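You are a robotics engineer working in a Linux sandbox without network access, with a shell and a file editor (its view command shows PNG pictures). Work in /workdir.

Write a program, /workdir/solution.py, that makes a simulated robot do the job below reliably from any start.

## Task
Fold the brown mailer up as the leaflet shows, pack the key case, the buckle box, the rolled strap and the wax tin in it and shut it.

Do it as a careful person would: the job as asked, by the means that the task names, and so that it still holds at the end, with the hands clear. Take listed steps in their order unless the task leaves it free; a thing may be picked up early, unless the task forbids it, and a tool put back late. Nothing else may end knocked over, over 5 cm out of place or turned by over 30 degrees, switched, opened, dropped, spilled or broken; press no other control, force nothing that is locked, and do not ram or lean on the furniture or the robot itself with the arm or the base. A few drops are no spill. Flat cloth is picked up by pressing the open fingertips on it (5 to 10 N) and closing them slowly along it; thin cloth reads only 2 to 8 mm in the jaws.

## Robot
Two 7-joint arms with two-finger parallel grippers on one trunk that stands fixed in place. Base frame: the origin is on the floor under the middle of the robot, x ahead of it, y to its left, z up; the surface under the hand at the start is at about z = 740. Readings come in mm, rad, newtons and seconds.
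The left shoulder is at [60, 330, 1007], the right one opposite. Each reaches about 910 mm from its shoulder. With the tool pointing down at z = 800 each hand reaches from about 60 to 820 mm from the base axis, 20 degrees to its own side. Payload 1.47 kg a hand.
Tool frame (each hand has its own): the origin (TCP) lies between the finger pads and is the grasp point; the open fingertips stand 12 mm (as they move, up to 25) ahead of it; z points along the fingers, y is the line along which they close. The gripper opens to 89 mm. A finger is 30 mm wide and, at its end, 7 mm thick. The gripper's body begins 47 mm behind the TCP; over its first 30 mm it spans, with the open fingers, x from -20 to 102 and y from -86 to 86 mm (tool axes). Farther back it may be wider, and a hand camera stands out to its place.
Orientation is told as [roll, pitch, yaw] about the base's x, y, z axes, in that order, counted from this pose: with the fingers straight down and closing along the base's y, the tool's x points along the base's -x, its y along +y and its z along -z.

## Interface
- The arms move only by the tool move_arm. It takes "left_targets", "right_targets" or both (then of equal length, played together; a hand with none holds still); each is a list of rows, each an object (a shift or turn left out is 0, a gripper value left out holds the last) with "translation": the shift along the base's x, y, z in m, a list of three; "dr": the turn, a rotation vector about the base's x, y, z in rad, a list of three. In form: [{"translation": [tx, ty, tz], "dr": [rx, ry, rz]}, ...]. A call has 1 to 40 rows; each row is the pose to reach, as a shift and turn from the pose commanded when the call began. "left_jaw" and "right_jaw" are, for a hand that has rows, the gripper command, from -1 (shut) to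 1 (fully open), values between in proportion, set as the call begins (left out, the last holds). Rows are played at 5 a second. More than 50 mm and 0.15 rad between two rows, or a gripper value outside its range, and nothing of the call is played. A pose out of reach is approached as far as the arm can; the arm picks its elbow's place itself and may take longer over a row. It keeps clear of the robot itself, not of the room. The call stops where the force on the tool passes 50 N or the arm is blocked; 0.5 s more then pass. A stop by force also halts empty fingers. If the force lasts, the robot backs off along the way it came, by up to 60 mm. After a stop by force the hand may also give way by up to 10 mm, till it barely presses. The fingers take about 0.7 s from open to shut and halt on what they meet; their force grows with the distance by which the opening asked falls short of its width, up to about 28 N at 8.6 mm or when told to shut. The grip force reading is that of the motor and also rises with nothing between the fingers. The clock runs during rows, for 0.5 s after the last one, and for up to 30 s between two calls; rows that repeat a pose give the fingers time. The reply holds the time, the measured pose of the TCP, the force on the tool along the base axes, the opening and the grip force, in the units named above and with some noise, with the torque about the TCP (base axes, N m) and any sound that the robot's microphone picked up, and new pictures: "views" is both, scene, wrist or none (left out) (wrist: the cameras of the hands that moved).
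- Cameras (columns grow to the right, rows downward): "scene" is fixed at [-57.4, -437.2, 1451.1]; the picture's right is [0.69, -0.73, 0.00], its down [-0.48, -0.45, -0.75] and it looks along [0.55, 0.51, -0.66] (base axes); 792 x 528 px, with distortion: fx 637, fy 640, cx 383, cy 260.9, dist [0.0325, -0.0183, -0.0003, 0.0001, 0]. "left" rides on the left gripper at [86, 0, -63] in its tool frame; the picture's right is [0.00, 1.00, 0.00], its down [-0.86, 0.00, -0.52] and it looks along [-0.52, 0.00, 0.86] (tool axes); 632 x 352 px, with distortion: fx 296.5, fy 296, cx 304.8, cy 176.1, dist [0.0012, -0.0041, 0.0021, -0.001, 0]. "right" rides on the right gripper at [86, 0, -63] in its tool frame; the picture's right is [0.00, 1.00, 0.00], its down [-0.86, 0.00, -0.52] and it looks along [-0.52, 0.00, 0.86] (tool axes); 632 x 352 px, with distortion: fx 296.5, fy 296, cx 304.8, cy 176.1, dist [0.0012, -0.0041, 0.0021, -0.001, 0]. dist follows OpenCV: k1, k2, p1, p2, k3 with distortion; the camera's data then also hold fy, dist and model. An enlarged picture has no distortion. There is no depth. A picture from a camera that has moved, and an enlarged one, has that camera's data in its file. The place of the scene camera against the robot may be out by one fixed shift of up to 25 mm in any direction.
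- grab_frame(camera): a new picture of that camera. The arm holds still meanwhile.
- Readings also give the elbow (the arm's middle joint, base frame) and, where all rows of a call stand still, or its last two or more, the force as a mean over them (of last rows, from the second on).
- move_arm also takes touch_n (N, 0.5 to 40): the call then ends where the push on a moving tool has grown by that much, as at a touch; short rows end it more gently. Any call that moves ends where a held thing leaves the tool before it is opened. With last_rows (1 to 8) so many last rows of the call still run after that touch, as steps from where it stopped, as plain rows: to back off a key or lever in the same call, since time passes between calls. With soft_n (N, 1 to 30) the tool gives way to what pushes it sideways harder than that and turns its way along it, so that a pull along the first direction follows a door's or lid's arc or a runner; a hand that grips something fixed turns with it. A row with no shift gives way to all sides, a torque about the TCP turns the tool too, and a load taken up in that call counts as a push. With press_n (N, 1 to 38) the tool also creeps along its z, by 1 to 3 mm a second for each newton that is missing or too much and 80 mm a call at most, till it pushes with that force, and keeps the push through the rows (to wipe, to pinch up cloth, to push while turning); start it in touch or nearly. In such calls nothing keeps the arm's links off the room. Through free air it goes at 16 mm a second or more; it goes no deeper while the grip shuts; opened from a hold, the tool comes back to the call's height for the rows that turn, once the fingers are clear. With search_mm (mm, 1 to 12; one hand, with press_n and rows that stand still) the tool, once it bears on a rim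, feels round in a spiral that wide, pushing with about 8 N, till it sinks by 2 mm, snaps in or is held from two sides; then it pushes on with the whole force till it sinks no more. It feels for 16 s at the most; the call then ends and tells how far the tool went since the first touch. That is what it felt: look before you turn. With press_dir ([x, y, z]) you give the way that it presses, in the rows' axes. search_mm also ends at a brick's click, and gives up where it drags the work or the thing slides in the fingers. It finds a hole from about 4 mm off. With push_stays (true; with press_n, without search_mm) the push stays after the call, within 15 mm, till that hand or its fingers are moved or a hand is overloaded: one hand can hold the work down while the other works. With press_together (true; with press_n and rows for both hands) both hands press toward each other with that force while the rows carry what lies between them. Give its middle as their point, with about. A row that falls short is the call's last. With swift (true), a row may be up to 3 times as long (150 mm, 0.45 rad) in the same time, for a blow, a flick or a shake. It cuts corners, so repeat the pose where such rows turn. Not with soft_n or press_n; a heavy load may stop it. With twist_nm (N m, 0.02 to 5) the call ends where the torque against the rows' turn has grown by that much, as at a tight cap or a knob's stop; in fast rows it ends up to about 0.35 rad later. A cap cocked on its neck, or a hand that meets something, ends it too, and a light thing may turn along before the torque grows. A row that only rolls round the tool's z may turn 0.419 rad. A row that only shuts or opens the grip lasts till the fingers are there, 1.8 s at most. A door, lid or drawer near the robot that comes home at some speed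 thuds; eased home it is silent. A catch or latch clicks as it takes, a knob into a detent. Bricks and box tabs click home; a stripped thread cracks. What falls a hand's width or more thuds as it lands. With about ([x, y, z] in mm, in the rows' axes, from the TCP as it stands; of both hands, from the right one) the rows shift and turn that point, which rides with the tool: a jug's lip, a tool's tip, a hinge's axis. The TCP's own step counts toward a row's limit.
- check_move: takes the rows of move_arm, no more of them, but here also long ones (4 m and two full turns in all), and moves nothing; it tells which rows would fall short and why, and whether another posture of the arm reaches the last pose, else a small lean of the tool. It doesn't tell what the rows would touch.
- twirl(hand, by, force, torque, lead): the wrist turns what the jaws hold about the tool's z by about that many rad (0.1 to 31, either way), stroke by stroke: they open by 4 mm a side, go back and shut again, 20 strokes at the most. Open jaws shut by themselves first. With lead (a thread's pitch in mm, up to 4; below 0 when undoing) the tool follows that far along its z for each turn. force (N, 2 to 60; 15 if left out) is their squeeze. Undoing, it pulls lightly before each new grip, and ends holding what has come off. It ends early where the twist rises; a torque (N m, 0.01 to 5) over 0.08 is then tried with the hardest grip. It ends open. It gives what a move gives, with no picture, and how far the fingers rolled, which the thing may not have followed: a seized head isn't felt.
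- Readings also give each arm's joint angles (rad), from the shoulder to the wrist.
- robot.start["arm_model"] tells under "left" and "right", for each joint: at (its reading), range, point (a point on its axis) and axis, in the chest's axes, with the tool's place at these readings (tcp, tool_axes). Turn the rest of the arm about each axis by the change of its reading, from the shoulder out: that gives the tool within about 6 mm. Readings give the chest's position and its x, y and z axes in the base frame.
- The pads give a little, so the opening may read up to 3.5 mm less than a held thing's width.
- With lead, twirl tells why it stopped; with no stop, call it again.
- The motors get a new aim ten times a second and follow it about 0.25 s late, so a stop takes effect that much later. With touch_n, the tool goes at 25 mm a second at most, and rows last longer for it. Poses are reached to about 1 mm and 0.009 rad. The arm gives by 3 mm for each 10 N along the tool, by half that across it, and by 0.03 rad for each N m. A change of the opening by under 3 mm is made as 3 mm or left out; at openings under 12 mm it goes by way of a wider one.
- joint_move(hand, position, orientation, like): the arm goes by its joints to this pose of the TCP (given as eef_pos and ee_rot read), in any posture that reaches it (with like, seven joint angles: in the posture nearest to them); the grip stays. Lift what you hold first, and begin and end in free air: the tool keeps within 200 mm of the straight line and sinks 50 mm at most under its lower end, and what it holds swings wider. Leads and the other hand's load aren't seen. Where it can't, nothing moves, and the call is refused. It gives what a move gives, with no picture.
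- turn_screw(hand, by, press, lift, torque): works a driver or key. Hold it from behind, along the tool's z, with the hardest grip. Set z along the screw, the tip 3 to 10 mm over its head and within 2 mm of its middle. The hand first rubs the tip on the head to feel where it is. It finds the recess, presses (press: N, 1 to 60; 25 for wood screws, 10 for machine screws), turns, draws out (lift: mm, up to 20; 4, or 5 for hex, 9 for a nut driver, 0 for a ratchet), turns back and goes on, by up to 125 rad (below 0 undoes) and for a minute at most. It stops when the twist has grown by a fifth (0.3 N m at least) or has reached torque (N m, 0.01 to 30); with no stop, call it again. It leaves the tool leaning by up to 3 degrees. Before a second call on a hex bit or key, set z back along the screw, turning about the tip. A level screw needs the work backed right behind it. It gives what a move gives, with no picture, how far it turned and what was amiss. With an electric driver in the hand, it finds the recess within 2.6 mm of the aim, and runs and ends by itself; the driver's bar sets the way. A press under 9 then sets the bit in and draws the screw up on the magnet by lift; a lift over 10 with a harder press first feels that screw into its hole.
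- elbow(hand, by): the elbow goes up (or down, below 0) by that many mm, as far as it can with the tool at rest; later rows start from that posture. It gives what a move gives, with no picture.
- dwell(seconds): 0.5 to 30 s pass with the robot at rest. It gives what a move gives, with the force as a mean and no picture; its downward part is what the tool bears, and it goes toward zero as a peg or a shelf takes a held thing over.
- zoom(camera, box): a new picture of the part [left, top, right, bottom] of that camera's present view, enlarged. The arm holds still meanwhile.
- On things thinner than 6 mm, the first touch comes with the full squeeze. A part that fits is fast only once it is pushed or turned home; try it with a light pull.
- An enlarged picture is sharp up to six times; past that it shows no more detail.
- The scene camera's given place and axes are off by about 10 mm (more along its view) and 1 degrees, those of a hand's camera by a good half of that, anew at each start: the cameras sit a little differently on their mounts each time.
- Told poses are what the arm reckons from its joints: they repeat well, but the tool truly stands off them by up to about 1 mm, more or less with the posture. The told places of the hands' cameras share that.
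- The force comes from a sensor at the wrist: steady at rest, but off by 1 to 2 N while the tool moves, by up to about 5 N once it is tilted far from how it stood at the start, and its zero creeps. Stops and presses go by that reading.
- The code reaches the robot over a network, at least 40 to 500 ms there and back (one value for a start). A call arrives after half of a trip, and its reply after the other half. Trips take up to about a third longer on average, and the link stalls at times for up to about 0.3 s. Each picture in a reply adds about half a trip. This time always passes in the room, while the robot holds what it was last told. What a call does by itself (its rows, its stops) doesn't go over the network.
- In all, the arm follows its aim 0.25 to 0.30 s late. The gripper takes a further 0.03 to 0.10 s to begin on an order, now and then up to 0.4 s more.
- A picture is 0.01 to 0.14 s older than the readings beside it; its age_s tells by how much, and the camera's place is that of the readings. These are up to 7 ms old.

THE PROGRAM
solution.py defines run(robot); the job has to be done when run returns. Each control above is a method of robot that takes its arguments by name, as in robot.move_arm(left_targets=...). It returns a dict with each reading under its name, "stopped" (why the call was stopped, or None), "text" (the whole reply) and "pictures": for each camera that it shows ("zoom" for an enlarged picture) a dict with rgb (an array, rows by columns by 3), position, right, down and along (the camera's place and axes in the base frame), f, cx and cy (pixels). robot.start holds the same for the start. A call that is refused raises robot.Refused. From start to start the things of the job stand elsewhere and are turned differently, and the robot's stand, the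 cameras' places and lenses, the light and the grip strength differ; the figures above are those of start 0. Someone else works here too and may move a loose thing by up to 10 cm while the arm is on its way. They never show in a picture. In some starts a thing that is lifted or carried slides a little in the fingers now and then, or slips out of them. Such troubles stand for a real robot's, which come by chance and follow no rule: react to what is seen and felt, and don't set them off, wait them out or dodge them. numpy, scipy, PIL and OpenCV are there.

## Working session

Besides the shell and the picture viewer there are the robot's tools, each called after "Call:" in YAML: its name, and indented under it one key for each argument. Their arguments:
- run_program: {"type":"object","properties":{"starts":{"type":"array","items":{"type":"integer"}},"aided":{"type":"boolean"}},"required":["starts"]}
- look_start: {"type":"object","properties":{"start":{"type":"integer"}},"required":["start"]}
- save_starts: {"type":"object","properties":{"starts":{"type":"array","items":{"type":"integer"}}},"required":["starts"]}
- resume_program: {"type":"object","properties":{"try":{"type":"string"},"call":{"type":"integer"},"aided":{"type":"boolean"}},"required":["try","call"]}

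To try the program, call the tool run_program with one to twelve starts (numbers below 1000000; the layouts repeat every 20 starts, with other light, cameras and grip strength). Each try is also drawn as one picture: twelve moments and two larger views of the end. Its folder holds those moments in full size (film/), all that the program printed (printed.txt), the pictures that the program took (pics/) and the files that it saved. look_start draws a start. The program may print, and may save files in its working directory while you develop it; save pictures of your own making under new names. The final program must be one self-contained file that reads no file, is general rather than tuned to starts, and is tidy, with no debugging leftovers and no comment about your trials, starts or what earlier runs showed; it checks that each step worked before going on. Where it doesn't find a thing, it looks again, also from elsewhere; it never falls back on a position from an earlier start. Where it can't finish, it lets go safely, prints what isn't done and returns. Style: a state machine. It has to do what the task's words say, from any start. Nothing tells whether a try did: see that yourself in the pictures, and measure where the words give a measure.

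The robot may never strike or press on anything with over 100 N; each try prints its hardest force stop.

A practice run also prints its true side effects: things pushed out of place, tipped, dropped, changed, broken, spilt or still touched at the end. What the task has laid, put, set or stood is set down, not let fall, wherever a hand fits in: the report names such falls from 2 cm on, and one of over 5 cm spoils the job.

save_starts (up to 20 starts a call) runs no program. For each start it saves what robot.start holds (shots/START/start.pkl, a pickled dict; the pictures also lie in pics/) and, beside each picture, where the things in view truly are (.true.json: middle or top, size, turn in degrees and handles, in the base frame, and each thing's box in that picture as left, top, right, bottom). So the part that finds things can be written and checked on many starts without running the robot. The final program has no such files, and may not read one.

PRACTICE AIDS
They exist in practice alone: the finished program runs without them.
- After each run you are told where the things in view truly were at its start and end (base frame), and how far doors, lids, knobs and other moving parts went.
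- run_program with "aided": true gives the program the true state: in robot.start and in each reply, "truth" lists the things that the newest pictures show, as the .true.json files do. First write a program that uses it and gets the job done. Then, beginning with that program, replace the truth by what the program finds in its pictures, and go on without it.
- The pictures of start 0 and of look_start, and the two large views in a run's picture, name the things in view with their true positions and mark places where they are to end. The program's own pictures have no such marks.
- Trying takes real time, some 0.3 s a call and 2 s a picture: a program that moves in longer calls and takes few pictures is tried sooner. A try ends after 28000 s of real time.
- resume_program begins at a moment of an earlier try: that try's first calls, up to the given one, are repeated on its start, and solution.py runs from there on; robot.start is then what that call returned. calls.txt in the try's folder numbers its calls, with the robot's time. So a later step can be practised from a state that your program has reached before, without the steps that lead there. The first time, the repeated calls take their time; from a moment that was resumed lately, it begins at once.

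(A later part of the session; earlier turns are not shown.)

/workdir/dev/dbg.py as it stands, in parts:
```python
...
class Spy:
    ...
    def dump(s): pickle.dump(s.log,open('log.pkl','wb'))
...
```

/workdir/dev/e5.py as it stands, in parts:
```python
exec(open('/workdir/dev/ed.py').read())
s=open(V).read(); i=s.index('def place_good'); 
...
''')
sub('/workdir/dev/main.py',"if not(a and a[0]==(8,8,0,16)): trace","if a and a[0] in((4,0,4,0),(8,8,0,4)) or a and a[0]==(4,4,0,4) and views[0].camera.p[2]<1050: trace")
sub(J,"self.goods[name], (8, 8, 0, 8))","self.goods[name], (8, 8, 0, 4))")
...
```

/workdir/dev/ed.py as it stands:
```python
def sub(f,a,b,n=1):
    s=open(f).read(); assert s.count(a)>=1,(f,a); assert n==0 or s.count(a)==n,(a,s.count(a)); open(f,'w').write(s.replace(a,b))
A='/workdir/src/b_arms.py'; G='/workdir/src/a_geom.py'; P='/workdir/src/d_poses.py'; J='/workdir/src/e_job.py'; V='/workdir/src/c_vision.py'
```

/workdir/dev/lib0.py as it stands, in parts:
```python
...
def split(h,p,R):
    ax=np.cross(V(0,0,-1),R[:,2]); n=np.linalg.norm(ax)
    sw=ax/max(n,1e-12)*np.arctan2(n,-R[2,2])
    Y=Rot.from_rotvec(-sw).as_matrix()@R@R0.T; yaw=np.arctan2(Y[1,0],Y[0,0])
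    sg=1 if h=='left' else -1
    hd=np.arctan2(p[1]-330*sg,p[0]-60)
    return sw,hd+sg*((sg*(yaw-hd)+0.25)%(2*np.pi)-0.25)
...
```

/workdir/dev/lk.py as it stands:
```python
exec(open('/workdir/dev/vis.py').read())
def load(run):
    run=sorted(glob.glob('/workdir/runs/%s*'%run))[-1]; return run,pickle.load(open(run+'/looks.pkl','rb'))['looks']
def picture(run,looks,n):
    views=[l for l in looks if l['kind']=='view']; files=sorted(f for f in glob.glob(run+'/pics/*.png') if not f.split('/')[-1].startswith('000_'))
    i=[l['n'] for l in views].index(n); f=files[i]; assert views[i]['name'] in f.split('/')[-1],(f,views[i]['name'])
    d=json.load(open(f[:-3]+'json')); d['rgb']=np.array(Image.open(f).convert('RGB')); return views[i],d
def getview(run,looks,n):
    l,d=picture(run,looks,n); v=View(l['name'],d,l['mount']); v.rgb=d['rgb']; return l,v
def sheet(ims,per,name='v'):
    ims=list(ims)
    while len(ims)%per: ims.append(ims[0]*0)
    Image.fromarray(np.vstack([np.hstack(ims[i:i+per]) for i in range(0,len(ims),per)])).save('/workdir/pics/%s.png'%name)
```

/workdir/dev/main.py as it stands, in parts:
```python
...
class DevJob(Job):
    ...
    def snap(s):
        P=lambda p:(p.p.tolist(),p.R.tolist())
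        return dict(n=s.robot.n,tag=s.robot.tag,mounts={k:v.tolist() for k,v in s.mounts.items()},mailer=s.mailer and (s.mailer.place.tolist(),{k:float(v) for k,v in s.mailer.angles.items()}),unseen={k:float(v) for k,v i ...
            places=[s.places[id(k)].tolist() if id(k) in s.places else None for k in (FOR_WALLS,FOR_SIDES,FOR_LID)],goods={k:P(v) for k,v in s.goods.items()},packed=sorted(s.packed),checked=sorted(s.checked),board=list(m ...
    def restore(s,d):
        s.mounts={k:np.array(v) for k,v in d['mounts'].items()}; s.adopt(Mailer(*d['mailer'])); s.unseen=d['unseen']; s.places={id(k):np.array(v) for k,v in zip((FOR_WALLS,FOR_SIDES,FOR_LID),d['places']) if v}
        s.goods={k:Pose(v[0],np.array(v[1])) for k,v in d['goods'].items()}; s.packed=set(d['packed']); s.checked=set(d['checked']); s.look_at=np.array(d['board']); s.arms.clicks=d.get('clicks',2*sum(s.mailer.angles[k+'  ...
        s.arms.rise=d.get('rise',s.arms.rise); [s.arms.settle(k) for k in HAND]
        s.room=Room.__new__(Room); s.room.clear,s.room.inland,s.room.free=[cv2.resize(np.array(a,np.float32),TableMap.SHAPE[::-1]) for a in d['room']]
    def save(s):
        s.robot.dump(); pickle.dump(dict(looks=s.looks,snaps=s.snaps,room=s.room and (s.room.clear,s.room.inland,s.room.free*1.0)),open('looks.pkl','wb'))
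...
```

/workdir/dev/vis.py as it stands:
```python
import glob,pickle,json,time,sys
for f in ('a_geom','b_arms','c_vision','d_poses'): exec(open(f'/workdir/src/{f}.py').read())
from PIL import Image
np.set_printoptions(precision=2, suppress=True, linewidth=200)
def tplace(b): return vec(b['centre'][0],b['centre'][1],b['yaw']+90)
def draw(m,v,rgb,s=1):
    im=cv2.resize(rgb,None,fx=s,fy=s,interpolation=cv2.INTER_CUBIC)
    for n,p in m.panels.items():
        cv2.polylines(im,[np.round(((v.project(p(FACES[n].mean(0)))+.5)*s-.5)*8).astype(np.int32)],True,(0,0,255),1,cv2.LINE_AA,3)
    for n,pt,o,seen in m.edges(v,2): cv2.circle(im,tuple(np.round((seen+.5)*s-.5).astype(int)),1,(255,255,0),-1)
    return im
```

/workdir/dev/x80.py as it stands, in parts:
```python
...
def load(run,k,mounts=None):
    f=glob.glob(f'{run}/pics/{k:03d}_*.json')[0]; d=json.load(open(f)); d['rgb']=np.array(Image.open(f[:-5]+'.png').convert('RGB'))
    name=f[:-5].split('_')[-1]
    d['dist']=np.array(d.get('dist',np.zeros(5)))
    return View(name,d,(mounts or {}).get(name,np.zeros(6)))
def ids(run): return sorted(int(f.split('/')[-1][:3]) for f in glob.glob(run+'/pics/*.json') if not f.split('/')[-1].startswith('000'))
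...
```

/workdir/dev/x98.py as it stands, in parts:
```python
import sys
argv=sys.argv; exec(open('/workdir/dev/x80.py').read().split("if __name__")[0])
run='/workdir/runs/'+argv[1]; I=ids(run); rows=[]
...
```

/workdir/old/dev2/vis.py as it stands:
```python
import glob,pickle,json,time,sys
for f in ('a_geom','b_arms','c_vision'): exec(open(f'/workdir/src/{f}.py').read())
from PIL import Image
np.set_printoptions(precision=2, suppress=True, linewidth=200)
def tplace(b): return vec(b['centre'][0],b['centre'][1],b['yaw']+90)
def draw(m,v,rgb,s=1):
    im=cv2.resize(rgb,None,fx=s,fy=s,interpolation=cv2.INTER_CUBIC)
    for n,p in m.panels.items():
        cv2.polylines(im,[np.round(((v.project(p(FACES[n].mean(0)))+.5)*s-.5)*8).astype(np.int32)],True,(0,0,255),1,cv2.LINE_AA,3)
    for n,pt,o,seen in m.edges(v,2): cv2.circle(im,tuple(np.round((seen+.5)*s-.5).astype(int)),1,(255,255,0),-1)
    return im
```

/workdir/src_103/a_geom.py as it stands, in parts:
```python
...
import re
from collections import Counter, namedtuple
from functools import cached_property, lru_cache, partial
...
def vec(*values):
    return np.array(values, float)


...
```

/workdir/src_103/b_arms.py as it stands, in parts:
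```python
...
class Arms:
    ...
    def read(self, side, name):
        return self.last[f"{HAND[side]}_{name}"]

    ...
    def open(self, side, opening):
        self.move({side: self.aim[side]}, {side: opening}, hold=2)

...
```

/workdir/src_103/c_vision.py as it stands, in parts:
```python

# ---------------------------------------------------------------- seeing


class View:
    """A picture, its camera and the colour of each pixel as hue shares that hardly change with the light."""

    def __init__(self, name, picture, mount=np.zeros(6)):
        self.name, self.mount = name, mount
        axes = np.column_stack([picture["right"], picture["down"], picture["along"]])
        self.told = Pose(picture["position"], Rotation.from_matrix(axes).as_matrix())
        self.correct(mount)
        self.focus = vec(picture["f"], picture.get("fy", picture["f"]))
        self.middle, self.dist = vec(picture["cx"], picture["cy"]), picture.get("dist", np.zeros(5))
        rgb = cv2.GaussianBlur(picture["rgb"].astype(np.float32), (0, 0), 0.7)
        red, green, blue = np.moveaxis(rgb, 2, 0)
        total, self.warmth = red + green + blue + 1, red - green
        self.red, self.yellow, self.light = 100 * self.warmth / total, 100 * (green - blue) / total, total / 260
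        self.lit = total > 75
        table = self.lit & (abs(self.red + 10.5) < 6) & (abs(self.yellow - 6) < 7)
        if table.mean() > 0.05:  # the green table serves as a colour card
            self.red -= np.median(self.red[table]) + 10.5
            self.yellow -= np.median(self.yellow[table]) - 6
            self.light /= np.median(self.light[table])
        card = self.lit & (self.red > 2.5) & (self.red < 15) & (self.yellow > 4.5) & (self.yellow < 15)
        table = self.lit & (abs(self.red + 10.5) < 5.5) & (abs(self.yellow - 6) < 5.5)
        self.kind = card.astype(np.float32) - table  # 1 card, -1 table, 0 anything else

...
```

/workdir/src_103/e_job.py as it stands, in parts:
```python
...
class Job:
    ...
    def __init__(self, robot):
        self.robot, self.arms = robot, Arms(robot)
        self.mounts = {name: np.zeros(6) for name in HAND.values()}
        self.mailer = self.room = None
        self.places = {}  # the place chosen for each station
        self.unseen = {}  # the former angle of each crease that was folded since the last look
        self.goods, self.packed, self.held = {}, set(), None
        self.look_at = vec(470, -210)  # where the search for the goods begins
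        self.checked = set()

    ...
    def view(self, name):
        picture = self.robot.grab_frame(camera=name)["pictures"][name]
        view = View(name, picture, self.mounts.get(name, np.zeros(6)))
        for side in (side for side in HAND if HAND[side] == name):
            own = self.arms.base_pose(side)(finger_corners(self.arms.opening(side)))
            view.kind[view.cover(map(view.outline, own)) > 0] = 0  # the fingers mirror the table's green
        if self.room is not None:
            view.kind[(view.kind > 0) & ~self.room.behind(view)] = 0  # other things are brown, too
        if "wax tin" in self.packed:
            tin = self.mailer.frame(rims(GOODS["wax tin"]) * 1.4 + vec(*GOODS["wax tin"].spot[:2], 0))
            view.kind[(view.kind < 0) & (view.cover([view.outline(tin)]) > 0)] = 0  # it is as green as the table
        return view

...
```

```bash
cd /workdir && cat > dev/x100.py <<'E'
import pickle,numpy as np,cv2
from PIL import Image
H=pickle.load(open('/tmp/H.pkl','rb')); ax=np.arange(120)*.02-1.19
def peaks(h,n=2):
    h=cv2.GaussianBlur(h.astype(np.float32),(0,0),1.0); o=[]
    for _ in range(n):
        i,j=np.unravel_index(h.argmax(),h.shape); o.append((ax[i],ax[j],h[i,j])); cv2.circle(h,(int(j),int(i)),11,0,-1)
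    return sorted(o)
R=[]
for (s,c),hs in H.items():
    if c=='scene': continue
    (a,b,_),(d,e,_)=peaks(sum(hs[1:])); R.append((s,c=='right',a,b,d,e,d-a,e-b))
R=np.array(R); np.set_printoptions(precision=2,suppress=True,linewidth=200)
print(np.percentile(R[:,2:],[0,5,25,50,75,95,100],axis=0))
off=np.hypot(*(R[:,2:4]-np.median(R[:,2:4],0)).T); print(R[np.argsort(-off)[:10]])
off=np.hypot(*(R[:,6:8]-np.median(R[:,6:8],0)).T); print(R[np.argsort(-off)[:5]])
tiles=[np.hstack([np.clip(np.log1p(sum(H[s,c])/20)*38,0,255)[10:110,10:110] for c in('scene','left','right')]) for s in [k for k,c in H if c=='left'][-12:]]
Image.fromarray(cv2.resize(np.hstack([np.vstack(tiles[:6]),np.vstack(tiles[6:])]).astype(np.uint8),None,fx=1.6,fy=1.6)).save('/workdir/pics/v.png')
E
python3 dev/x100.py; cat dev/t51.py
```

```text
[[-0.61 -0.23 -0.13 -0.37  0.46 -0.14]
 [-0.37 -0.21  0.11 -0.33  0.46 -0.14]
 [-0.33 -0.17  0.13 -0.29  0.46 -0.12]
 [-0.31 -0.15  0.17 -0.27  0.48 -0.12]
 [-0.29 -0.13  0.19 -0.24  0.48 -0.1 ]
 [-0.25 -0.09  0.21 -0.21  0.48 -0.1 ]
 [-0.23  0.01  0.25 -0.11  0.5  -0.08]]
[[172.     1.    -0.61   0.01  -0.13  -0.11   0.48  -0.12]
 [ 74.     0.    -0.41  -0.05   0.07  -0.13   0.48  -0.08]
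 [ 98.     1.    -0.25  -0.23   0.21  -0.33   0.46  -0.1 ]
 [ 98.     0.    -0.25  -0.23   0.21  -0.33   0.46  -0.1 ]
 [ 87.     0.    -0.25  -0.23   0.21  -0.33   0.46  -0.1 ]
 [146.     0.    -0.37  -0.07   0.11  -0.17   0.48  -0.1 ]
 [105.     0.    -0.39  -0.09   0.09  -0.21   0.48  -0.12]
 [125.     0.    -0.23  -0.21   0.23  -0.33   0.46  -0.12]
 [125.     1.    -0.23  -0.21   0.25  -0.35   0.48  -0.14]
 [ 82.     0.    -0.27  -0.23   0.21  -0.37   0.48  -0.14]]
[[74.    0.   -0.41 -0.05  0.07 -0.13  0.48 -0.08]
 [89.    0.   -0.37 -0.13  0.11 -0.21  0.48 -0.08]
 [82.    1.   -0.27 -0.19  0.19 -0.33  0.46 -0.14]
 [59.    0.   -0.29 -0.15  0.17 -0.25  0.46 -0.1 ]
 [98.    1.   -0.25 -0.23  0.21 -0.33  0.46 -0.1 ]]
exec(open('/workdir/dev/lk.py').read())
from multiprocessing import Pool
def one(r):
    run,looks=load(r.split('/')[-1]); out=[]
    for l in looks:
        if l['kind']=='view' and l['name']=='right' and l['tag'][:4]=='pack' and not l['held']:
            _,v=getview(run,looks,l['n'])
            if v.camera.p[2]<1080: continue
            near=v.camera.p[:2]+(25,0)
            for name,g in GOODS.items():
                t=l['things'].get(name); on=t is not None and t['centre'][2]>755
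                vis=on and (abs(v.outline(level_pose(*t['centre'][:2],749,t['yaw'])(rims(g)))-(316,150))<(312,146)).all()
                p=find_good(g,v,near)
                err=None if p is None or t is None else np.linalg.norm(p.p[:2]-t['centre'][:2])
                out.append((r[-2:],l['n'],name,bool(on),bool(vis),p is not None,err))
    return out
R=sum(Pool(2).map(one,sorted(sum([glob.glob('/workdir/runs/%s*'%a) for a in sys.argv[1:]],[]))),[])
print('visible',sum(r[4] for r in R),'missed',[r[:3] for r in R if r[4] and not r[5]])
print('wrong',[(r[:5],r[6] and round(r[6])) for r in R if r[5] and (r[6] is None or r[6]>8)])
```

View /workdir/pics/v.png

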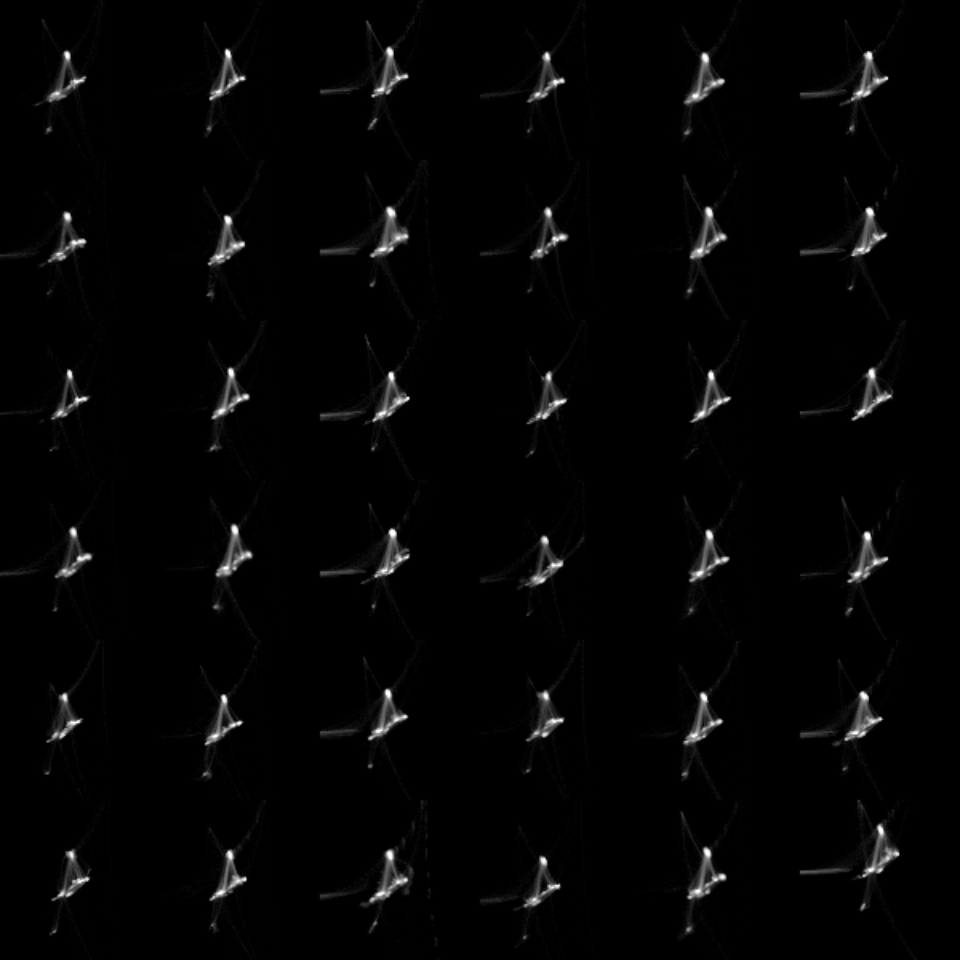

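Call:
save_starts:
  starts: [1000,1001,1002,1003,1004,1005,1006,1007,1008,1009,1010,1011,1012,1013,1014,1015,1016,1017,1018,1019]

```text
shots/1000: start.pkl, pics/000_scene.true.json, pics/000_right.true.json, pics/000_left.true.json
shots/1001: start.pkl, pics/000_scene.true.json, pics/000_right.true.json, pics/000_left.true.json
shots/1002: start.pkl, pics/000_scene.true.json, pics/000_right.true.json, pics/000_left.true.json
shots/1003: start.pkl, pics/000_scene.true.json, pics/000_right.true.json, pics/000_left.true.json
shots/1004: start.pkl, pics/000_scene.true.json, pics/000_right.true.json, pics/000_left.true.json
shots/1005: start.pkl, pics/000_scene.true.json, pics/000_right.true.json, pics/000_left.true.json
shots/1006: start.pkl, pics/000_scene.true.json, pics/000_right.true.json, pics/000_left.true.json
shots/1007: start.pkl, pics/000_scene.true.json, pics/000_right.true.json, pics/000_left.true.json
shots/1008: start.pkl, pics/000_scene.true.json, pics/000_right.true.json, pics/000_left.true.json
shots/1009: start.pkl, pics/000_scene.true.json, pics/000_right.true.json, pics/000_left.true.json
shots/1010: start.pkl, pics/000_scene.true.json, pics/000_right.true.json, pics/000_left.true.json
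shots/1011: start.pkl, pics/000_scene.true.json, pics/000_right.true.json, pics/000_left.true.json
shots/1012: start.pkl, pics/000_scene.true.json, pics/000_right.true.json, pics/000_left.true.json
shots/1013: start.pkl, pics/000_scene.true.json, pics/000_right.true.json, pics/000_left.true.json
shots/1014: start.pkl, pics/000_scene.true.json, pics/000_right.true.json, pics/000_left.true.json
shots/1015: start.pkl, pics/000_scene.true.json, pics/000_right.true.json, pics/000_left.true.json
shots/1016: start.pkl, pics/000_scene.true.json, pics/000_right.true.json, pics/000_left.true.json
shots/1017: start.pkl, pics/000_scene.true.json, pics/000_right.true.json, pics/000_left.true.json
shots/1018: start.pkl, pics/000_scene.true.json, pics/000_right.true.json, pics/000_left.true.json
shots/1019: start.pkl, pics/000_scene.true.json, pics/000_right.true.json, pics/000_left.true.json
```

```bash
cd /workdir; ls shots/1000 shots/1000/pics
```

```text
shots/1000:
pics
start.pkl

shots/1000/pics:
000_left.json
000_left.png
000_left.true.json
000_right.json
000_right.png
000_right.true.json
000_scene.json
000_scene.png
000_scene.true.json
```

Call:
save_starts:
  starts: [1020,1021,1022,1023,1024,1025,1026,1027,1028,1029,1030,1031,1032,1033,1034,1035,1036,1037,1038,1039]

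```text
shots/1020: start.pkl, pics/000_scene.true.json, pics/000_right.true.json, pics/000_left.true.json
shots/1021: start.pkl, pics/000_scene.true.json, pics/000_right.true.json, pics/000_left.true.json
shots/1022: start.pkl, pics/000_scene.true.json, pics/000_right.true.json, pics/000_left.true.json
shots/1023: start.pkl, pics/000_scene.true.json, pics/000_right.true.json, pics/000_left.true.json
shots/1024: start.pkl, pics/000_scene.true.json, pics/000_right.true.json, pics/000_left.true.json
shots/1025: start.pkl, pics/000_scene.true.json, pics/000_right.true.json, pics/000_left.true.json
shots/1026: start.pkl, pics/000_scene.true.json, pics/000_right.true.json, pics/000_left.true.json
shots/1027: start.pkl, pics/000_scene.true.json, pics/000_right.true.json, pics/000_left.true.json
shots/1028: start.pkl, pics/000_scene.true.json, pics/000_right.true.json, pics/000_left.true.json
shots/1029: start.pkl, pics/000_scene.true.json, pics/000_right.true.json, pics/000_left.true.json
shots/1030: start.pkl, pics/000_scene.true.json, pics/000_right.true.json, pics/000_left.true.json
shots/1031: start.pkl, pics/000_scene.true.json, pics/000_right.true.json, pics/000_left.true.json
shots/1032: start.pkl, pics/000_scene.true.json, pics/000_right.true.json, pics/000_left.true.json
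shots/1033: start.pkl, pics/000_scene.true.json, pics/000_right.true.json, pics/000_left.true.json
shots/1034: start.pkl, pics/000_scene.true.json, pics/000_right.true.json, pics/000_left.true.json
shots/1035: start.pkl, pics/000_scene.true.json, pics/000_right.true.json, pics/000_left.true.json
shots/1036: start.pkl, pics/000_scene.true.json, pics/000_right.true.json, pics/000_left.true.json
shots/1037: start.pkl, pics/000_scene.true.json, pics/000_right.true.json, pics/000_left.true.json
shots/1038: start.pkl, pics/000_scene.true.json, pics/000_right.true.json, pics/000_left.true.json
shots/1039: start.pkl, pics/000_scene.true.json, pics/000_right.true.json, pics/000_left.true.json
```

Call:
save_starts:
  starts: [1040,1041,1042,1043,1044,1045,1046,1047,1048,1049,1050,1051,1052,1053,1054,1055,1056,1057,1058,1059]

```text
shots/1040: start.pkl, pics/000_scene.true.json, pics/000_right.true.json, pics/000_left.true.json
shots/1041: start.pkl, pics/000_scene.true.json, pics/000_right.true.json, pics/000_left.true.json
shots/1042: start.pkl, pics/000_scene.true.json, pics/000_right.true.json, pics/000_left.true.json
shots/1043: start.pkl, pics/000_scene.true.json, pics/000_right.true.json, pics/000_left.true.json
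shots/1044: start.pkl, pics/000_scene.true.json, pics/000_right.true.json, pics/000_left.true.json
shots/1045: start.pkl, pics/000_scene.true.json, pics/000_right.true.json, pics/000_left.true.json
shots/1046: start.pkl, pics/000_scene.true.json, pics/000_right.true.json, pics/000_left.true.json
shots/1047: start.pkl, pics/000_scene.true.json, pics/000_right.true.json, pics/000_left.true.json
shots/1048: start.pkl, pics/000_scene.true.json, pics/000_right.true.json, pics/000_left.true.json
shots/1049: start.pkl, pics/000_scene.true.json, pics/000_right.true.json, pics/000_left.true.json
shots/1050: start.pkl, pics/000_scene.true.json, pics/000_right.true.json, pics/000_left.true.json
shots/1051: start.pkl, pics/000_scene.true.json, pics/000_right.true.json, pics/000_left.true.json
shots/1052: start.pkl, pics/000_scene.true.json, pics/000_right.true.json, pics/000_left.true.json
shots/1053: start.pkl, pics/000_scene.true.json, pics/000_right.true.json, pics/000_left.true.json
shots/1054: start.pkl, pics/000_scene.true.json, pics/000_right.true.json, pics/000_left.true.json
shots/1055: start.pkl, pics/000_scene.true.json, pics/000_right.true.json, pics/000_left.true.json
shots/1056: start.pkl, pics/000_scene.true.json, pics/000_right.true.json, pics/000_left.true.json
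shots/1057: start.pkl, pics/000_scene.true.json, pics/000_right.true.json, pics/000_left.true.json
shots/1058: start.pkl, pics/000_scene.true.json, pics/000_right.true.json, pics/000_left.true.json
shots/1059: start.pkl, pics/000_scene.true.json, pics/000_right.true.json, pics/000_left.true.json
```

Call:
save_starts:
  starts: [1060,1061,1062,1063,1064,1065,1066,1067,1068,1069,1070,1071,1072,1073,1074,1075,1076,1077,1078,1079]

```text
shots/1060: start.pkl, pics/000_scene.true.json, pics/000_right.true.json, pics/000_left.true.json
shots/1061: start.pkl, pics/000_scene.true.json, pics/000_right.true.json, pics/000_left.true.json
shots/1062: start.pkl, pics/000_scene.true.json, pics/000_right.true.json, pics/000_left.true.json
shots/1063: start.pkl, pics/000_scene.true.json, pics/000_right.true.json, pics/000_left.true.json
shots/1064: start.pkl, pics/000_scene.true.json, pics/000_right.true.json, pics/000_left.true.json
shots/1065: start.pkl, pics/000_scene.true.json, pics/000_right.true.json, pics/000_left.true.json
shots/1066: start.pkl, pics/000_scene.true.json, pics/000_right.true.json, pics/000_left.true.json
shots/1067: start.pkl, pics/000_scene.true.json, pics/000_right.true.json, pics/000_left.true.json
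shots/1068: start.pkl, pics/000_scene.true.json, pics/000_right.true.json, pics/000_left.true.json
shots/1069: start.pkl, pics/000_scene.true.json, pics/000_right.true.json, pics/000_left.true.json
shots/1070: start.pkl, pics/000_scene.true.json, pics/000_right.true.json, pics/000_left.true.json
shots/1071: start.pkl, pics/000_scene.true.json, pics/000_right.true.json, pics/000_left.true.json
shots/1072: start.pkl, pics/000_scene.true.json, pics/000_right.true.json, pics/000_left.true.json
shots/1073: start.pkl, pics/000_scene.true.json, pics/000_right.true.json, pics/000_left.true.json
shots/1074: start.pkl, pics/000_scene.true.json, pics/000_right.true.json, pics/000_left.true.json
shots/1075: start.pkl, pics/000_scene.true.json, pics/000_right.true.json, pics/000_left.true.json
shots/1076: start.pkl, pics/000_scene.true.json, pics/000_right.true.json, pics/000_left.true.json
shots/1077: start.pkl, pics/000_scene.true.json, pics/000_right.true.json, pics/000_left.true.json
shots/1078: start.pkl, pics/000_scene.true.json, pics/000_right.true.json, pics/000_left.true.json
shots/1079: start.pkl, pics/000_scene.true.json, pics/000_right.true.json, pics/000_left.true.json
```

Call:
save_starts:
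  starts: [1080,1081,1082,1083,1084,1085,1086,1087,1088,1089,1090,1091,1092,1093,1094,1095,1096,1097,1098,1099]

```text
shots/1080: start.pkl, pics/000_scene.true.json, pics/000_right.true.json, pics/000_left.true.json
shots/1081: start.pkl, pics/000_scene.true.json, pics/000_right.true.json, pics/000_left.true.json
shots/1082: start.pkl, pics/000_scene.true.json, pics/000_right.true.json, pics/000_left.true.json
shots/1083: start.pkl, pics/000_scene.true.json, pics/000_right.true.json, pics/000_left.true.json
shots/1084: start.pkl, pics/000_scene.true.json, pics/000_right.true.json, pics/000_left.true.json
shots/1085: start.pkl, pics/000_scene.true.json, pics/000_right.true.json, pics/000_left.true.json
shots/1086: start.pkl, pics/000_scene.true.json, pics/000_right.true.json, pics/000_left.true.json
shots/1087: start.pkl, pics/000_scene.true.json, pics/000_right.true.json, pics/000_left.true.json
shots/1088: start.pkl, pics/000_scene.true.json, pics/000_right.true.json, pics/000_left.true.json
shots/1089: start.pkl, pics/000_scene.true.json, pics/000_right.true.json, pics/000_left.true.json
shots/1090: start.pkl, pics/000_scene.true.json, pics/000_right.true.json, pics/000_left.true.json
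shots/1091: start.pkl, pics/000_scene.true.json, pics/000_right.true.json, pics/000_left.true.json
shots/1092: start.pkl, pics/000_scene.true.json, pics/000_right.true.json, pics/000_left.true.json
shots/1093: start.pkl, pics/000_scene.true.json, pics/000_right.true.json, pics/000_left.true.json
shots/1094: start.pkl, pics/000_scene.true.json, pics/000_right.true.json, pics/000_left.true.json
shots/1095: start.pkl, pics/000_scene.true.json, pics/000_right.true.json, pics/000_left.true.json
shots/1096: start.pkl, pics/000_scene.true.json, pics/000_right.true.json, pics/000_left.true.json
shots/1097: start.pkl, pics/000_scene.true.json, pics/000_right.true.json, pics/000_left.true.json
shots/1098: start.pkl, pics/000_scene.true.json, pics/000_right.true.json, pics/000_left.true.json
shots/1099: start.pkl, pics/000_scene.true.json, pics/000_right.true.json, pics/000_left.true.json
```

```bash
cd /workdir; cat > dev/x101.py <<'E'
import glob,numpy as np,cv2,pickle,sys
from PIL import Image
ax=np.arange(120)*.02-1.19
def stats(f):
    rgb=np.array(Image.open(f).convert('RGB')).astype(np.float32); b=cv2.GaussianBlur(rgb,(0,0),1.0)+1
    hue=np.log(b[...,::2]/b[...,1:2]); ok=(b.sum(2)>90)&(b.max(2)<250)
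    h=cv2.GaussianBlur(np.histogram2d(*hue[ok].T,bins=120,range=[(-1.2,1.2)]*2)[0],(0,0),1.0)
    sc=h*np.roll(h,(-24,6),(0,1)); i,j=np.unravel_index(sc.argmax(),sc.shape)
    t=ok&(np.abs(hue-(ax[i],ax[j])).max(2)<.06); c=ok&(np.abs(hue-(ax[i]+.48,ax[j]-.12)).max(2)<.06)
    t=cv2.erode(t.astype(np.uint8),np.ones((5,5)))>0
    g=rgb[...,1]; noise=(g-cv2.GaussianBlur(g,(0,0),1.5))[t].std()
    gr=lambda s:np.percentile(np.hypot(*np.gradient(cv2.GaussianBlur(g,(0,0),s))),99.7)
    return ax[i],ax[j],np.median(b.sum(2)[t]),np.median(b.sum(2)[c]),noise,gr(.5)/gr(3),t.mean(),c.mean()
R=[];N=[]
seen={int(r.split('start')[-1]):r for r in sorted(glob.glob('/workdir/runs/[01]*')) if glob.glob(r+'/pics/001_scene.png')}
seen.update({int(r.split('/')[-1]):r for r in glob.glob('/workdir/shots/*')})
for s,r in seen.items():
    for cam in('scene','left','right'):
        R.append(stats(f'{r}/pics/000_{cam}.png')); N.append((s,cam,r))
pickle.dump((R,N),open('/tmp/R.pkl','wb'))
R=np.array(R); np.set_printoptions(precision=2,suppress=True,linewidth=200); print(len(R))
print(np.nanpercentile(R,[0,1,5,50,95,99,100],axis=0))
for nm,key in(('cast',-np.hypot(*(R[:,:2]-np.median(R[:,:2],0)).T)),('dark',R[:,2]),('bright',-R[:,2]),('noise',-R[:,4]),('blur',R[:,5])):
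    print(nm)
    for k in np.argsort(key)[:9 if nm=='cast' else 4]: print('  ',N[k][:2],R[k])
E
python3 dev/x101.py
```

```text
639
[[ -0.61  -0.29 181.41 212.46   0.67   2.16   0.07   0.  ]
 [ -0.4   -0.24 195.85 261.98   0.74   2.33   0.16   0.04]
 [ -0.37  -0.21 214.5  317.86   0.8    2.5    0.2    0.08]
 [ -0.31  -0.15 269.28 418.78   1.24   3.2    0.44   0.18]
 [ -0.25  -0.09 326.33 518.17   2.17   4.06   0.57   0.37]
 [ -0.21  -0.07 358.97 555.64   2.28   4.35   0.61   0.43]
 [ -0.15   0.01 418.38 605.27   2.39   4.59   0.67   0.44]]
cast
   (172, 'right') [ -0.61   0.01 257.6  413.58   1.06   3.14   0.42   0.22]
   (1073, 'scene') [ -0.15  -0.29 236.4  368.37   0.85   3.74   0.28   0.15]
   (1046, 'left') [ -0.15  -0.21 281.98 433.84   1.2    3.61   0.41   0.39]
   (6, 'left') [ -0.15  -0.19 260.3  419.25   0.79   3.06   0.4    0.43]
   (117, 'scene') [ -0.21  -0.27 262.84 395.36   1.27   3.22   0.28   0.14]
   (74, 'left') [ -0.41  -0.03 333.64 507.54   1.92   2.76   0.48   0.3 ]
   (121, 'right') [ -0.27  -0.29 240.03 395.19   1.15   3.65   0.53   0.21]
   (35, 'left') [ -0.19  -0.23 306.49 427.65   0.85   2.87   0.5    0.29]
   (1036, 'left') [ -0.43  -0.07 268.27 436.52   1.29   2.91   0.44   0.36]
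dark
   (1014, 'scene') [ -0.27  -0.15 181.41 293.41   1.27   3.31   0.24   0.13]
   (1015, 'scene') [ -0.27  -0.23 182.28 339.29   1.09   3.48   0.19   0.08]
   (1035, 'scene') [ -0.25  -0.17 187.83 282.82   1.16   3.04   0.2    0.07]
   (104, 'scene') [ -0.23  -0.19 190.99 282.33   0.89   3.26   0.22   0.12]
bright
   (46, 'left') [ -0.31  -0.17 418.38 605.27   1.83   3.22   0.43   0.16]
   (59, 'left') [ -0.31  -0.15 392.14 561.46   1.45   3.41   0.51   0.27]
   (1005, 'left') [ -0.27  -0.17 376.91 579.94   1.42   3.18   0.4    0.2 ]
   (900007, 'left') [ -0.31  -0.11 374.27 562.58   0.96   3.11   0.46   0.31]
noise
   (15, 'scene') [ -0.33  -0.17 235.48 261.51   2.39   3.16   0.18   0.15]
   (1064, 'scene') [ -0.29  -0.19 257.15 304.89   2.36   2.93   0.16   0.13]
   (11, 'scene') [ -0.31  -0.17 275.79 417.37   2.35   4.     0.25   0.11]
   (59, 'right') [ -0.29  -0.15 339.74 522.45   2.34   3.39   0.5    0.16]
blur
   (104, 'left') [ -0.19  -0.21 288.21 467.24   1.03   2.16   0.42   0.29]
   (129, 'right') [ -0.39  -0.13 278.61 445.     1.28   2.22   0.48   0.18]
   (82, 'right') [ -0.29  -0.21 215.19 382.92   1.49   2.26   0.47   0.15]
   (86, 'left') [ -0.29  -0.13 323.31 462.71   1.61   2.27   0.39   0.43]
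```

```bash
cd /workdir; cat > dev/x102.py <<'E'
import sys
exec(open('/workdir/dev/x101.py').read().split("R=[];N=[]")[0]); import warnings; warnings.simplefilter('ignore')
for r,cam in (('103_start172','right'),('103_start172','left'),('103_start160','right'),('103_start161','left'),('062_start74','left'),('062_start74','right')):
    F=sorted(glob.glob(f'/workdir/runs/{r}/pics/*_{cam}.png')); F=F[:5]+F[5::max(1,len(F)//7)]
    print(r,cam,' '.join('%s(%.2f %.2f %.0f)'%(f.split('/')[-1][:3],*stats(f)[:3]) for f in F))
T=[np.array(Image.open(f).convert('RGB').resize((420,234))) for f in ['/workdir/shots/1073/pics/000_scene.png','/workdir/shots/1046/pics/000_left.png','/workdir/shots/6/pics/000_left.png','/workdir/runs/103_start172/pics/000_right.png','/workdir/runs/103_start172/pics/000_left.png','/workdir/runs/103_start172/pics/000_scene.png']]
Image.fromarray(np.vstack([np.hstack(T[:3]),np.hstack(T[3:])])).save('/workdir/pics/v.png')
E
python3 dev/x102.py; cat runs/103_start172/pics/003_right.json | head -c 600
```

```text
103_start172 right 000(-0.61 0.01 258) 003(-0.61 0.01 252) 011(-0.61 0.01 315) 023(-0.61 0.01 305) 027(-0.61 0.01 309) 032(-0.61 0.01 293) 055(-0.61 0.01 323) 079(-0.61 0.01 303) 095(-0.61 0.01 293) 115(-0.61 0.01 266) 136(-0.61 0.01 300)
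103_start172 left 000(-0.33 -0.17 230) 002(-0.33 -0.15 252) 007(-0.33 -0.17 235) 014(-0.33 -0.15 226) 018(-0.33 -0.17 240) 031(-0.33 -0.17 241) 046(-0.33 -0.17 229) 071(-0.33 -0.15 244) 091(-0.33 -0.15 258) 114(-0.33 -0.15 242) 128(-0.33 -0.17 226)
103_start160 right 000(-0.33 -0.15 242) 003(-0.33 -0.15 218) 011(-0.33 -0.15 272) 024(-0.33 -0.15 286) 028(-0.33 -0.15 288) 037(-0.33 -0.15 281) 164(-0.33 -0.13 289) 271(-0.31 -0.15 276) 386(-0.31 -0.15 255) 459(-0.31 -0.17 232) 501(-0.35 -0.17 198) 539(-0.33 -0.15 279)
103_start161 left 000(-0.35 -0.13 275) 002(-0.35 -0.13 265) 007(-0.35 -0.13 270) 014(-0.35 -0.13 265) 018(-0.35 -0.13 269) 034(-0.35 -0.13 267) 119(-0.33 -0.13 274) 206(-0.33 -0.13 284) 279(-0.33 -0.13 239) 355(-0.33 -0.13 319) 462(-0.33 -0.13 255) 563(-0.33 -0.13 271) 650(-0.33 -0.13 274)
062_start74 left 000(-0.41 -0.03 334) 002(-0.41 -0.03 332) 007(-0.41 -0.03 308) 014(-0.41 -0.03 305) 018(-0.41 -0.03 319) 034(-0.41 -0.03 345) 112(-0.39 -0.05 324) 200(-0.41 -0.03 346) 269(-0.39 -0.05 300) 359(-0.41 -0.03 354) 453(-0.39 -0.05 339) 547(-0.41 -0.05 292)
062_start74 right 000(-0.33 -0.07 296) 003(-0.33 -0.07 293) 011(-0.33 -0.07 327) 023(-0.33 -0.07 310) 027(-0.33 -0.07 356) 037(-0.33 -0.07 313) 160(-0.33 -0.09 347) 264(-0.33 -0.09 332) 367(-0.33 -0.09 312) 430(-0.31 -0.09 275) 478(-0.33 -0.09 255) 516(-0.33 -0.09 327)
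{"position": [325.1, -212.6, 1145.5], "right": [-0.0031, 1.0, -0.0012], "down": [0.8549, 0.0033, 0.5189], "along": [0.5189, 0.0007, -0.8549], "f": 296.5, "cx": 304.8, "cy": 176.1, "fy": 296.0, "dist": [0.0012, -0.0041, 0.0021, -0.001, 0], "model": "radial", "age_s": 0.103}
```

View /workdir/pics/v.png

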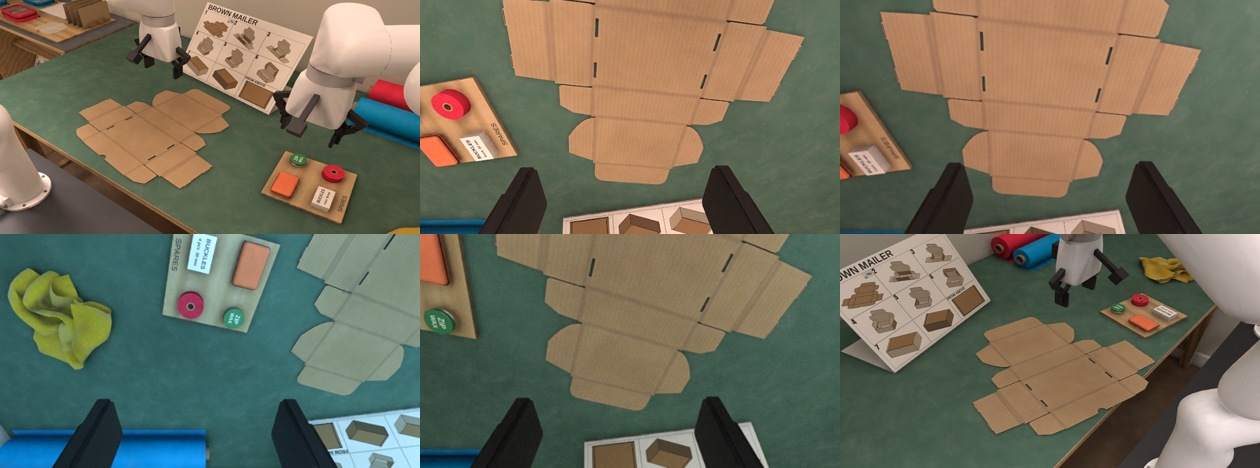

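```bash
cd /workdir && python3 - <<'E'
exec(open('/workdir/dev/ed.py').read())
sub(V,'''class View:
    """A picture, its camera and the colour of each pixel as hue shares that hardly change with the light."""

    def __init__(self, name, picture, mount=np.zeros(6)):
''','''def white_balance(pictures):
    """The gains for red, green and blue that give the table and the card their own hues in one camera's pictures."""
    rgb = np.vstack([cv2.blur(picture["rgb"] + 1.0, (3, 3)).reshape(-1, 3) for picture in pictures])
    rgb = rgb[(rgb.sum(1) > 90) & (rgb.max(1) < 250)]
    hues, casts = np.log(rgb[:, ::2] / rgb[:, 1:2]), np.linspace(-0.6, 0.6, 121)
    table, card = (cv2.GaussianBlur(np.histogram2d(*(hues - hue).T, casts)[0], (0, 0), 2) for hue in HUES)
    red, blue = casts[np.array(np.unravel_index(np.argmax(table ** 2 * (card + 1)), table.shape))]
    gains = np.exp(-vec(red, 0, blue))
    return gains / gains.mean()


class View:
    """A picture, its camera and the colour of each pixel as hue shares that hardly change with the light."""

    def __init__(self, name, picture, mount, gains):
''')
sub(V,'''# ---------------------------------------------------------------- seeing

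''','''# ---------------------------------------------------------------- seeing

HUES = (-0.315, -0.155), (0.16, -0.27)  # of the green table and the brown card: logarithms of red and blue over green

''')
sub(V,'''picture["rgb"].astype(np.float32), (0, 0), 0.7)''','''np.float32(picture["rgb"] * gains), (0, 0), 0.7)''')
sub(V,'''  # the green table serves as a colour card''','''  # the light's colour differs a little from place to place''')
sub(J,'''        view = View(name, picture, self.mounts.get(name, np.zeros(6)))
''','''        if self.room is None:
            self.surveyed[name].append(picture)
            self.gains[name] = white_balance(self.surveyed[name])
        view = View(name, picture, self.mounts.get(name, np.zeros(6)), self.gains[name])
''')
sub(J,'''        self.mailer = self.room = None
''','''        self.surveyed, self.gains = defaultdict(list), {}  # each camera's first pictures, and its white balance
        self.mailer = self.room = None
''')
sub(G,'import Counter, namedtuple','import Counter, defaultdict, namedtuple')
sub('/workdir/dev/main.py',"""rise={k:float(v) for k,v in s.arms.rise.items()})""","""rise={k:float(v) for k,v in s.arms.rise.items()},gains={k:v.tolist() for k,v in s.gains.items()})""")
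sub('/workdir/dev/main.py',"""        s.arms.rise=d.get(""","""        s.gains={k:np.array(d.get('gains',{}).get(k,np.ones(3))) for k in('scene','left','right')}; s.arms.rise=d.get(""")
sub('/workdir/dev/x80.py',"""    return View(name,d,(mounts or {}).get(name,np.zeros(6)))""","""    return View(name,d,(mounts or {}).get(name,np.zeros(6)),run_gains(run,name))
@lru_cache(None)
def run_gains(run,name):
    return white_balance([dict(rgb=np.array(Image.open(f).convert('RGB'))) for f in sorted(glob.glob(f'{run}/pics/*_{name}.png'))[1:5]])""")
E
cat > dev/x103.py <<'E'
import pickle,time
exec(open('/workdir/dev/x80.py').read().split("if __name__")[0])
R,N=pickle.load(open('/tmp/R.pkl','rb')); D=[]; t=time.time()
for r,(s,cam,run) in zip(R,N):
    pic=dict(rgb=np.array(Image.open(f'{run}/pics/000_{cam}.png').convert('RGB'))); g=white_balance([pic])
    rgb=cv2.GaussianBlur(np.float32(pic['rgb']*g),(0,0),.7); tot=rgb.sum(2)+1; red=100*(rgb[...,0]-rgb[...,1])/tot; yel=100*(rgb[...,1]-rgb[...,2])/tot
    m=(tot>75)&(abs(red+10.5)<6)&(abs(yel-6)<7); c=(tot>75)&(red>2.5)&(red<15)&(yel>4.5)&(yel<15)
    D.append((*(np.log(g[::2]/g[1])+r[:2]-np.array(HUES[0])),m.mean(),np.median(red[m]),np.median(yel[m]),c.mean()))
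D=np.array(D); np.set_printoptions(precision=2,suppress=True); print((time.time()-t)/len(D)); print(np.percentile(D,[0,1,50,99,100],axis=0))
for k in np.argsort(-np.hypot(*D[:,:2].T))[:5]: print(N[k][:2],D[k])
E
python3 dev/x103.py; cat dev/lk.py
for k in 062 069 072 079 080 091 100 103; do echo $k $(ls -d runs/${k}_* | wc -l) $(cat runs/${k}_*/printed.txt | grep -o "[a-z ]*: the finger slipped" | sort | uniq -c); done
```

```text
0.14561763578364173
[[ -0.02  -0.01   0.09 -11.04   5.11   0.01]
 [ -0.01  -0.01   0.2  -10.76   5.16   0.06]
 [  0.     0.01   0.49 -10.31   5.44   0.21]
 [  0.02   0.02   0.67 -10.     5.81   0.45]
 [  0.02   0.03   0.75  -9.91   5.91   0.46]]
(1036, 'right') [ -0.01   0.03   0.5  -10.43   5.58   0.28]
(67, 'left') [ -0.01   0.03   0.5  -10.05   5.46   0.33]
(1067, 'left') [ -0.01   0.03   0.49 -10.17   5.7    0.34]
(164, 'right') [  0.02  -0.01   0.75 -10.48   5.59   0.01]
(1072, 'left') [  0.02   0.02   0.51 -10.41   5.29   0.32]
exec(open('/workdir/dev/vis.py').read())
def load(run):
    run=sorted(glob.glob('/workdir/runs/%s*'%run))[-1]; return run,pickle.load(open(run+'/looks.pkl','rb'))['looks']
def picture(run,looks,n):
    views=[l for l in looks if l['kind']=='view']; files=sorted(f for f in glob.glob(run+'/pics/*.png') if not f.split('/')[-1].startswith('000_'))
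    i=[l['n'] for l in views].index(n); f=files[i]; assert views[i]['name'] in f.split('/')[-1],(f,views[i]['name'])
    d=json.load(open(f[:-3]+'json')); d['rgb']=np.array(Image.open(f).convert('RGB')); return views[i],d
def getview(run,looks,n):
    l,d=picture(run,looks,n); v=View(l['name'],d,l['mount']); v.rgb=d['rgb']; return l,v
def sheet(ims,per,name='v'):
    ims=list(ims)
    while len(ims)%per: ims.append(ims[0]*0)
    Image.fromarray(np.vstack([np.hstack(ims[i:i+per]) for i in range(0,len(ims),per)])).save('/workdir/pics/%s.png'%name)
062 12 8 lift the left side: the finger slipped 6 lift the right side: the finger slipped
069 10
072 12 2 lift the right side: the finger slipped
079 12 2 lift the right side: the finger slipped
080 12 1 lift the left side: the finger slipped 3 lift the right side: the finger slipped 5 raise the front wall: the finger slipped
091 12 1 lift the right side: the finger slipped
100 4 1 lift the left side: the finger slipped 1 lift the right side: the finger slipped
103 12 4 lift the right side: the finger slipped 1 raise the front wall: the finger slipped
```

```bash
cd /workdir; ls; wc -l src/*.py; diff -r src src_103
```

```text
cand_091.py
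cand_103.py
dev
fake
final_079.py
old
pics
runs
shots
solution.py
src
src_079
src_091
src_103
src_bak_1740
start0
  198 src/a_geom.py
  203 src/b_arms.py
  369 src/c_vision.py
  202 src/d_poses.py
  718 src/e_job.py
    4 src/f_main.py
 1694 total
diff -r src/a_geom.py src_103/a_geom.py
7c7
< from collections import Counter, defaultdict, namedtuple
---
> from collections import Counter, namedtuple
diff -r src/c_vision.py src_103/c_vision.py
4,16d3
< HUES = (-0.315, -0.155), (0.16, -0.27)  # of the green table and the brown card: logarithms of red and blue over green
< 
< 
< def white_balance(pictures):
<     """The gains for red, green and blue that give the table and the card their own hues in one camera's pictures."""
<     rgb = np.vstack([cv2.blur(picture["rgb"] + 1.0, (3, 3)).reshape(-1, 3) for picture in pictures])
<     rgb = rgb[(rgb.sum(1) > 90) & (rgb.max(1) < 250)]
<     hues, casts = np.log(rgb[:, ::2] / rgb[:, 1:2]), np.linspace(-0.6, 0.6, 121)
<     table, card = (cv2.GaussianBlur(np.histogram2d(*(hues - hue).T, casts)[0], (0, 0), 2) for hue in HUES)
<     red, blue = casts[np.array(np.unravel_index(np.argmax(table ** 2 * (card + 1)), table.shape))]
<     gains = np.exp(-vec(red, 0, blue))
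<     return gains / gains.mean()
< 
21c8
<     def __init__(self, name, picture, mount, gains):
---
>     def __init__(self, name, picture, mount=np.zeros(6)):
28c15
<         rgb = cv2.GaussianBlur(np.float32(picture["rgb"] * gains), (0, 0), 0.7)
---
>         rgb = cv2.GaussianBlur(picture["rgb"].astype(np.float32), (0, 0), 0.7)
34c21
<         if table.mean() > 0.05:  # the light's colour differs a little from place to place
---
>         if table.mean() > 0.05:  # the green table serves as a colour card
diff -r src/e_job.py src_103/e_job.py
19d18
<         self.surveyed, self.gains = defaultdict(list), {}  # each camera's first pictures, and its white balance
86,89c85
<         if self.room is None:
<             self.surveyed[name].append(picture)
<             self.gains[name] = white_balance(self.surveyed[name])
<         view = View(name, picture, self.mounts.get(name, np.zeros(6)), self.gains[name])
---
>         view = View(name, picture, self.mounts.get(name, np.zeros(6)))
```

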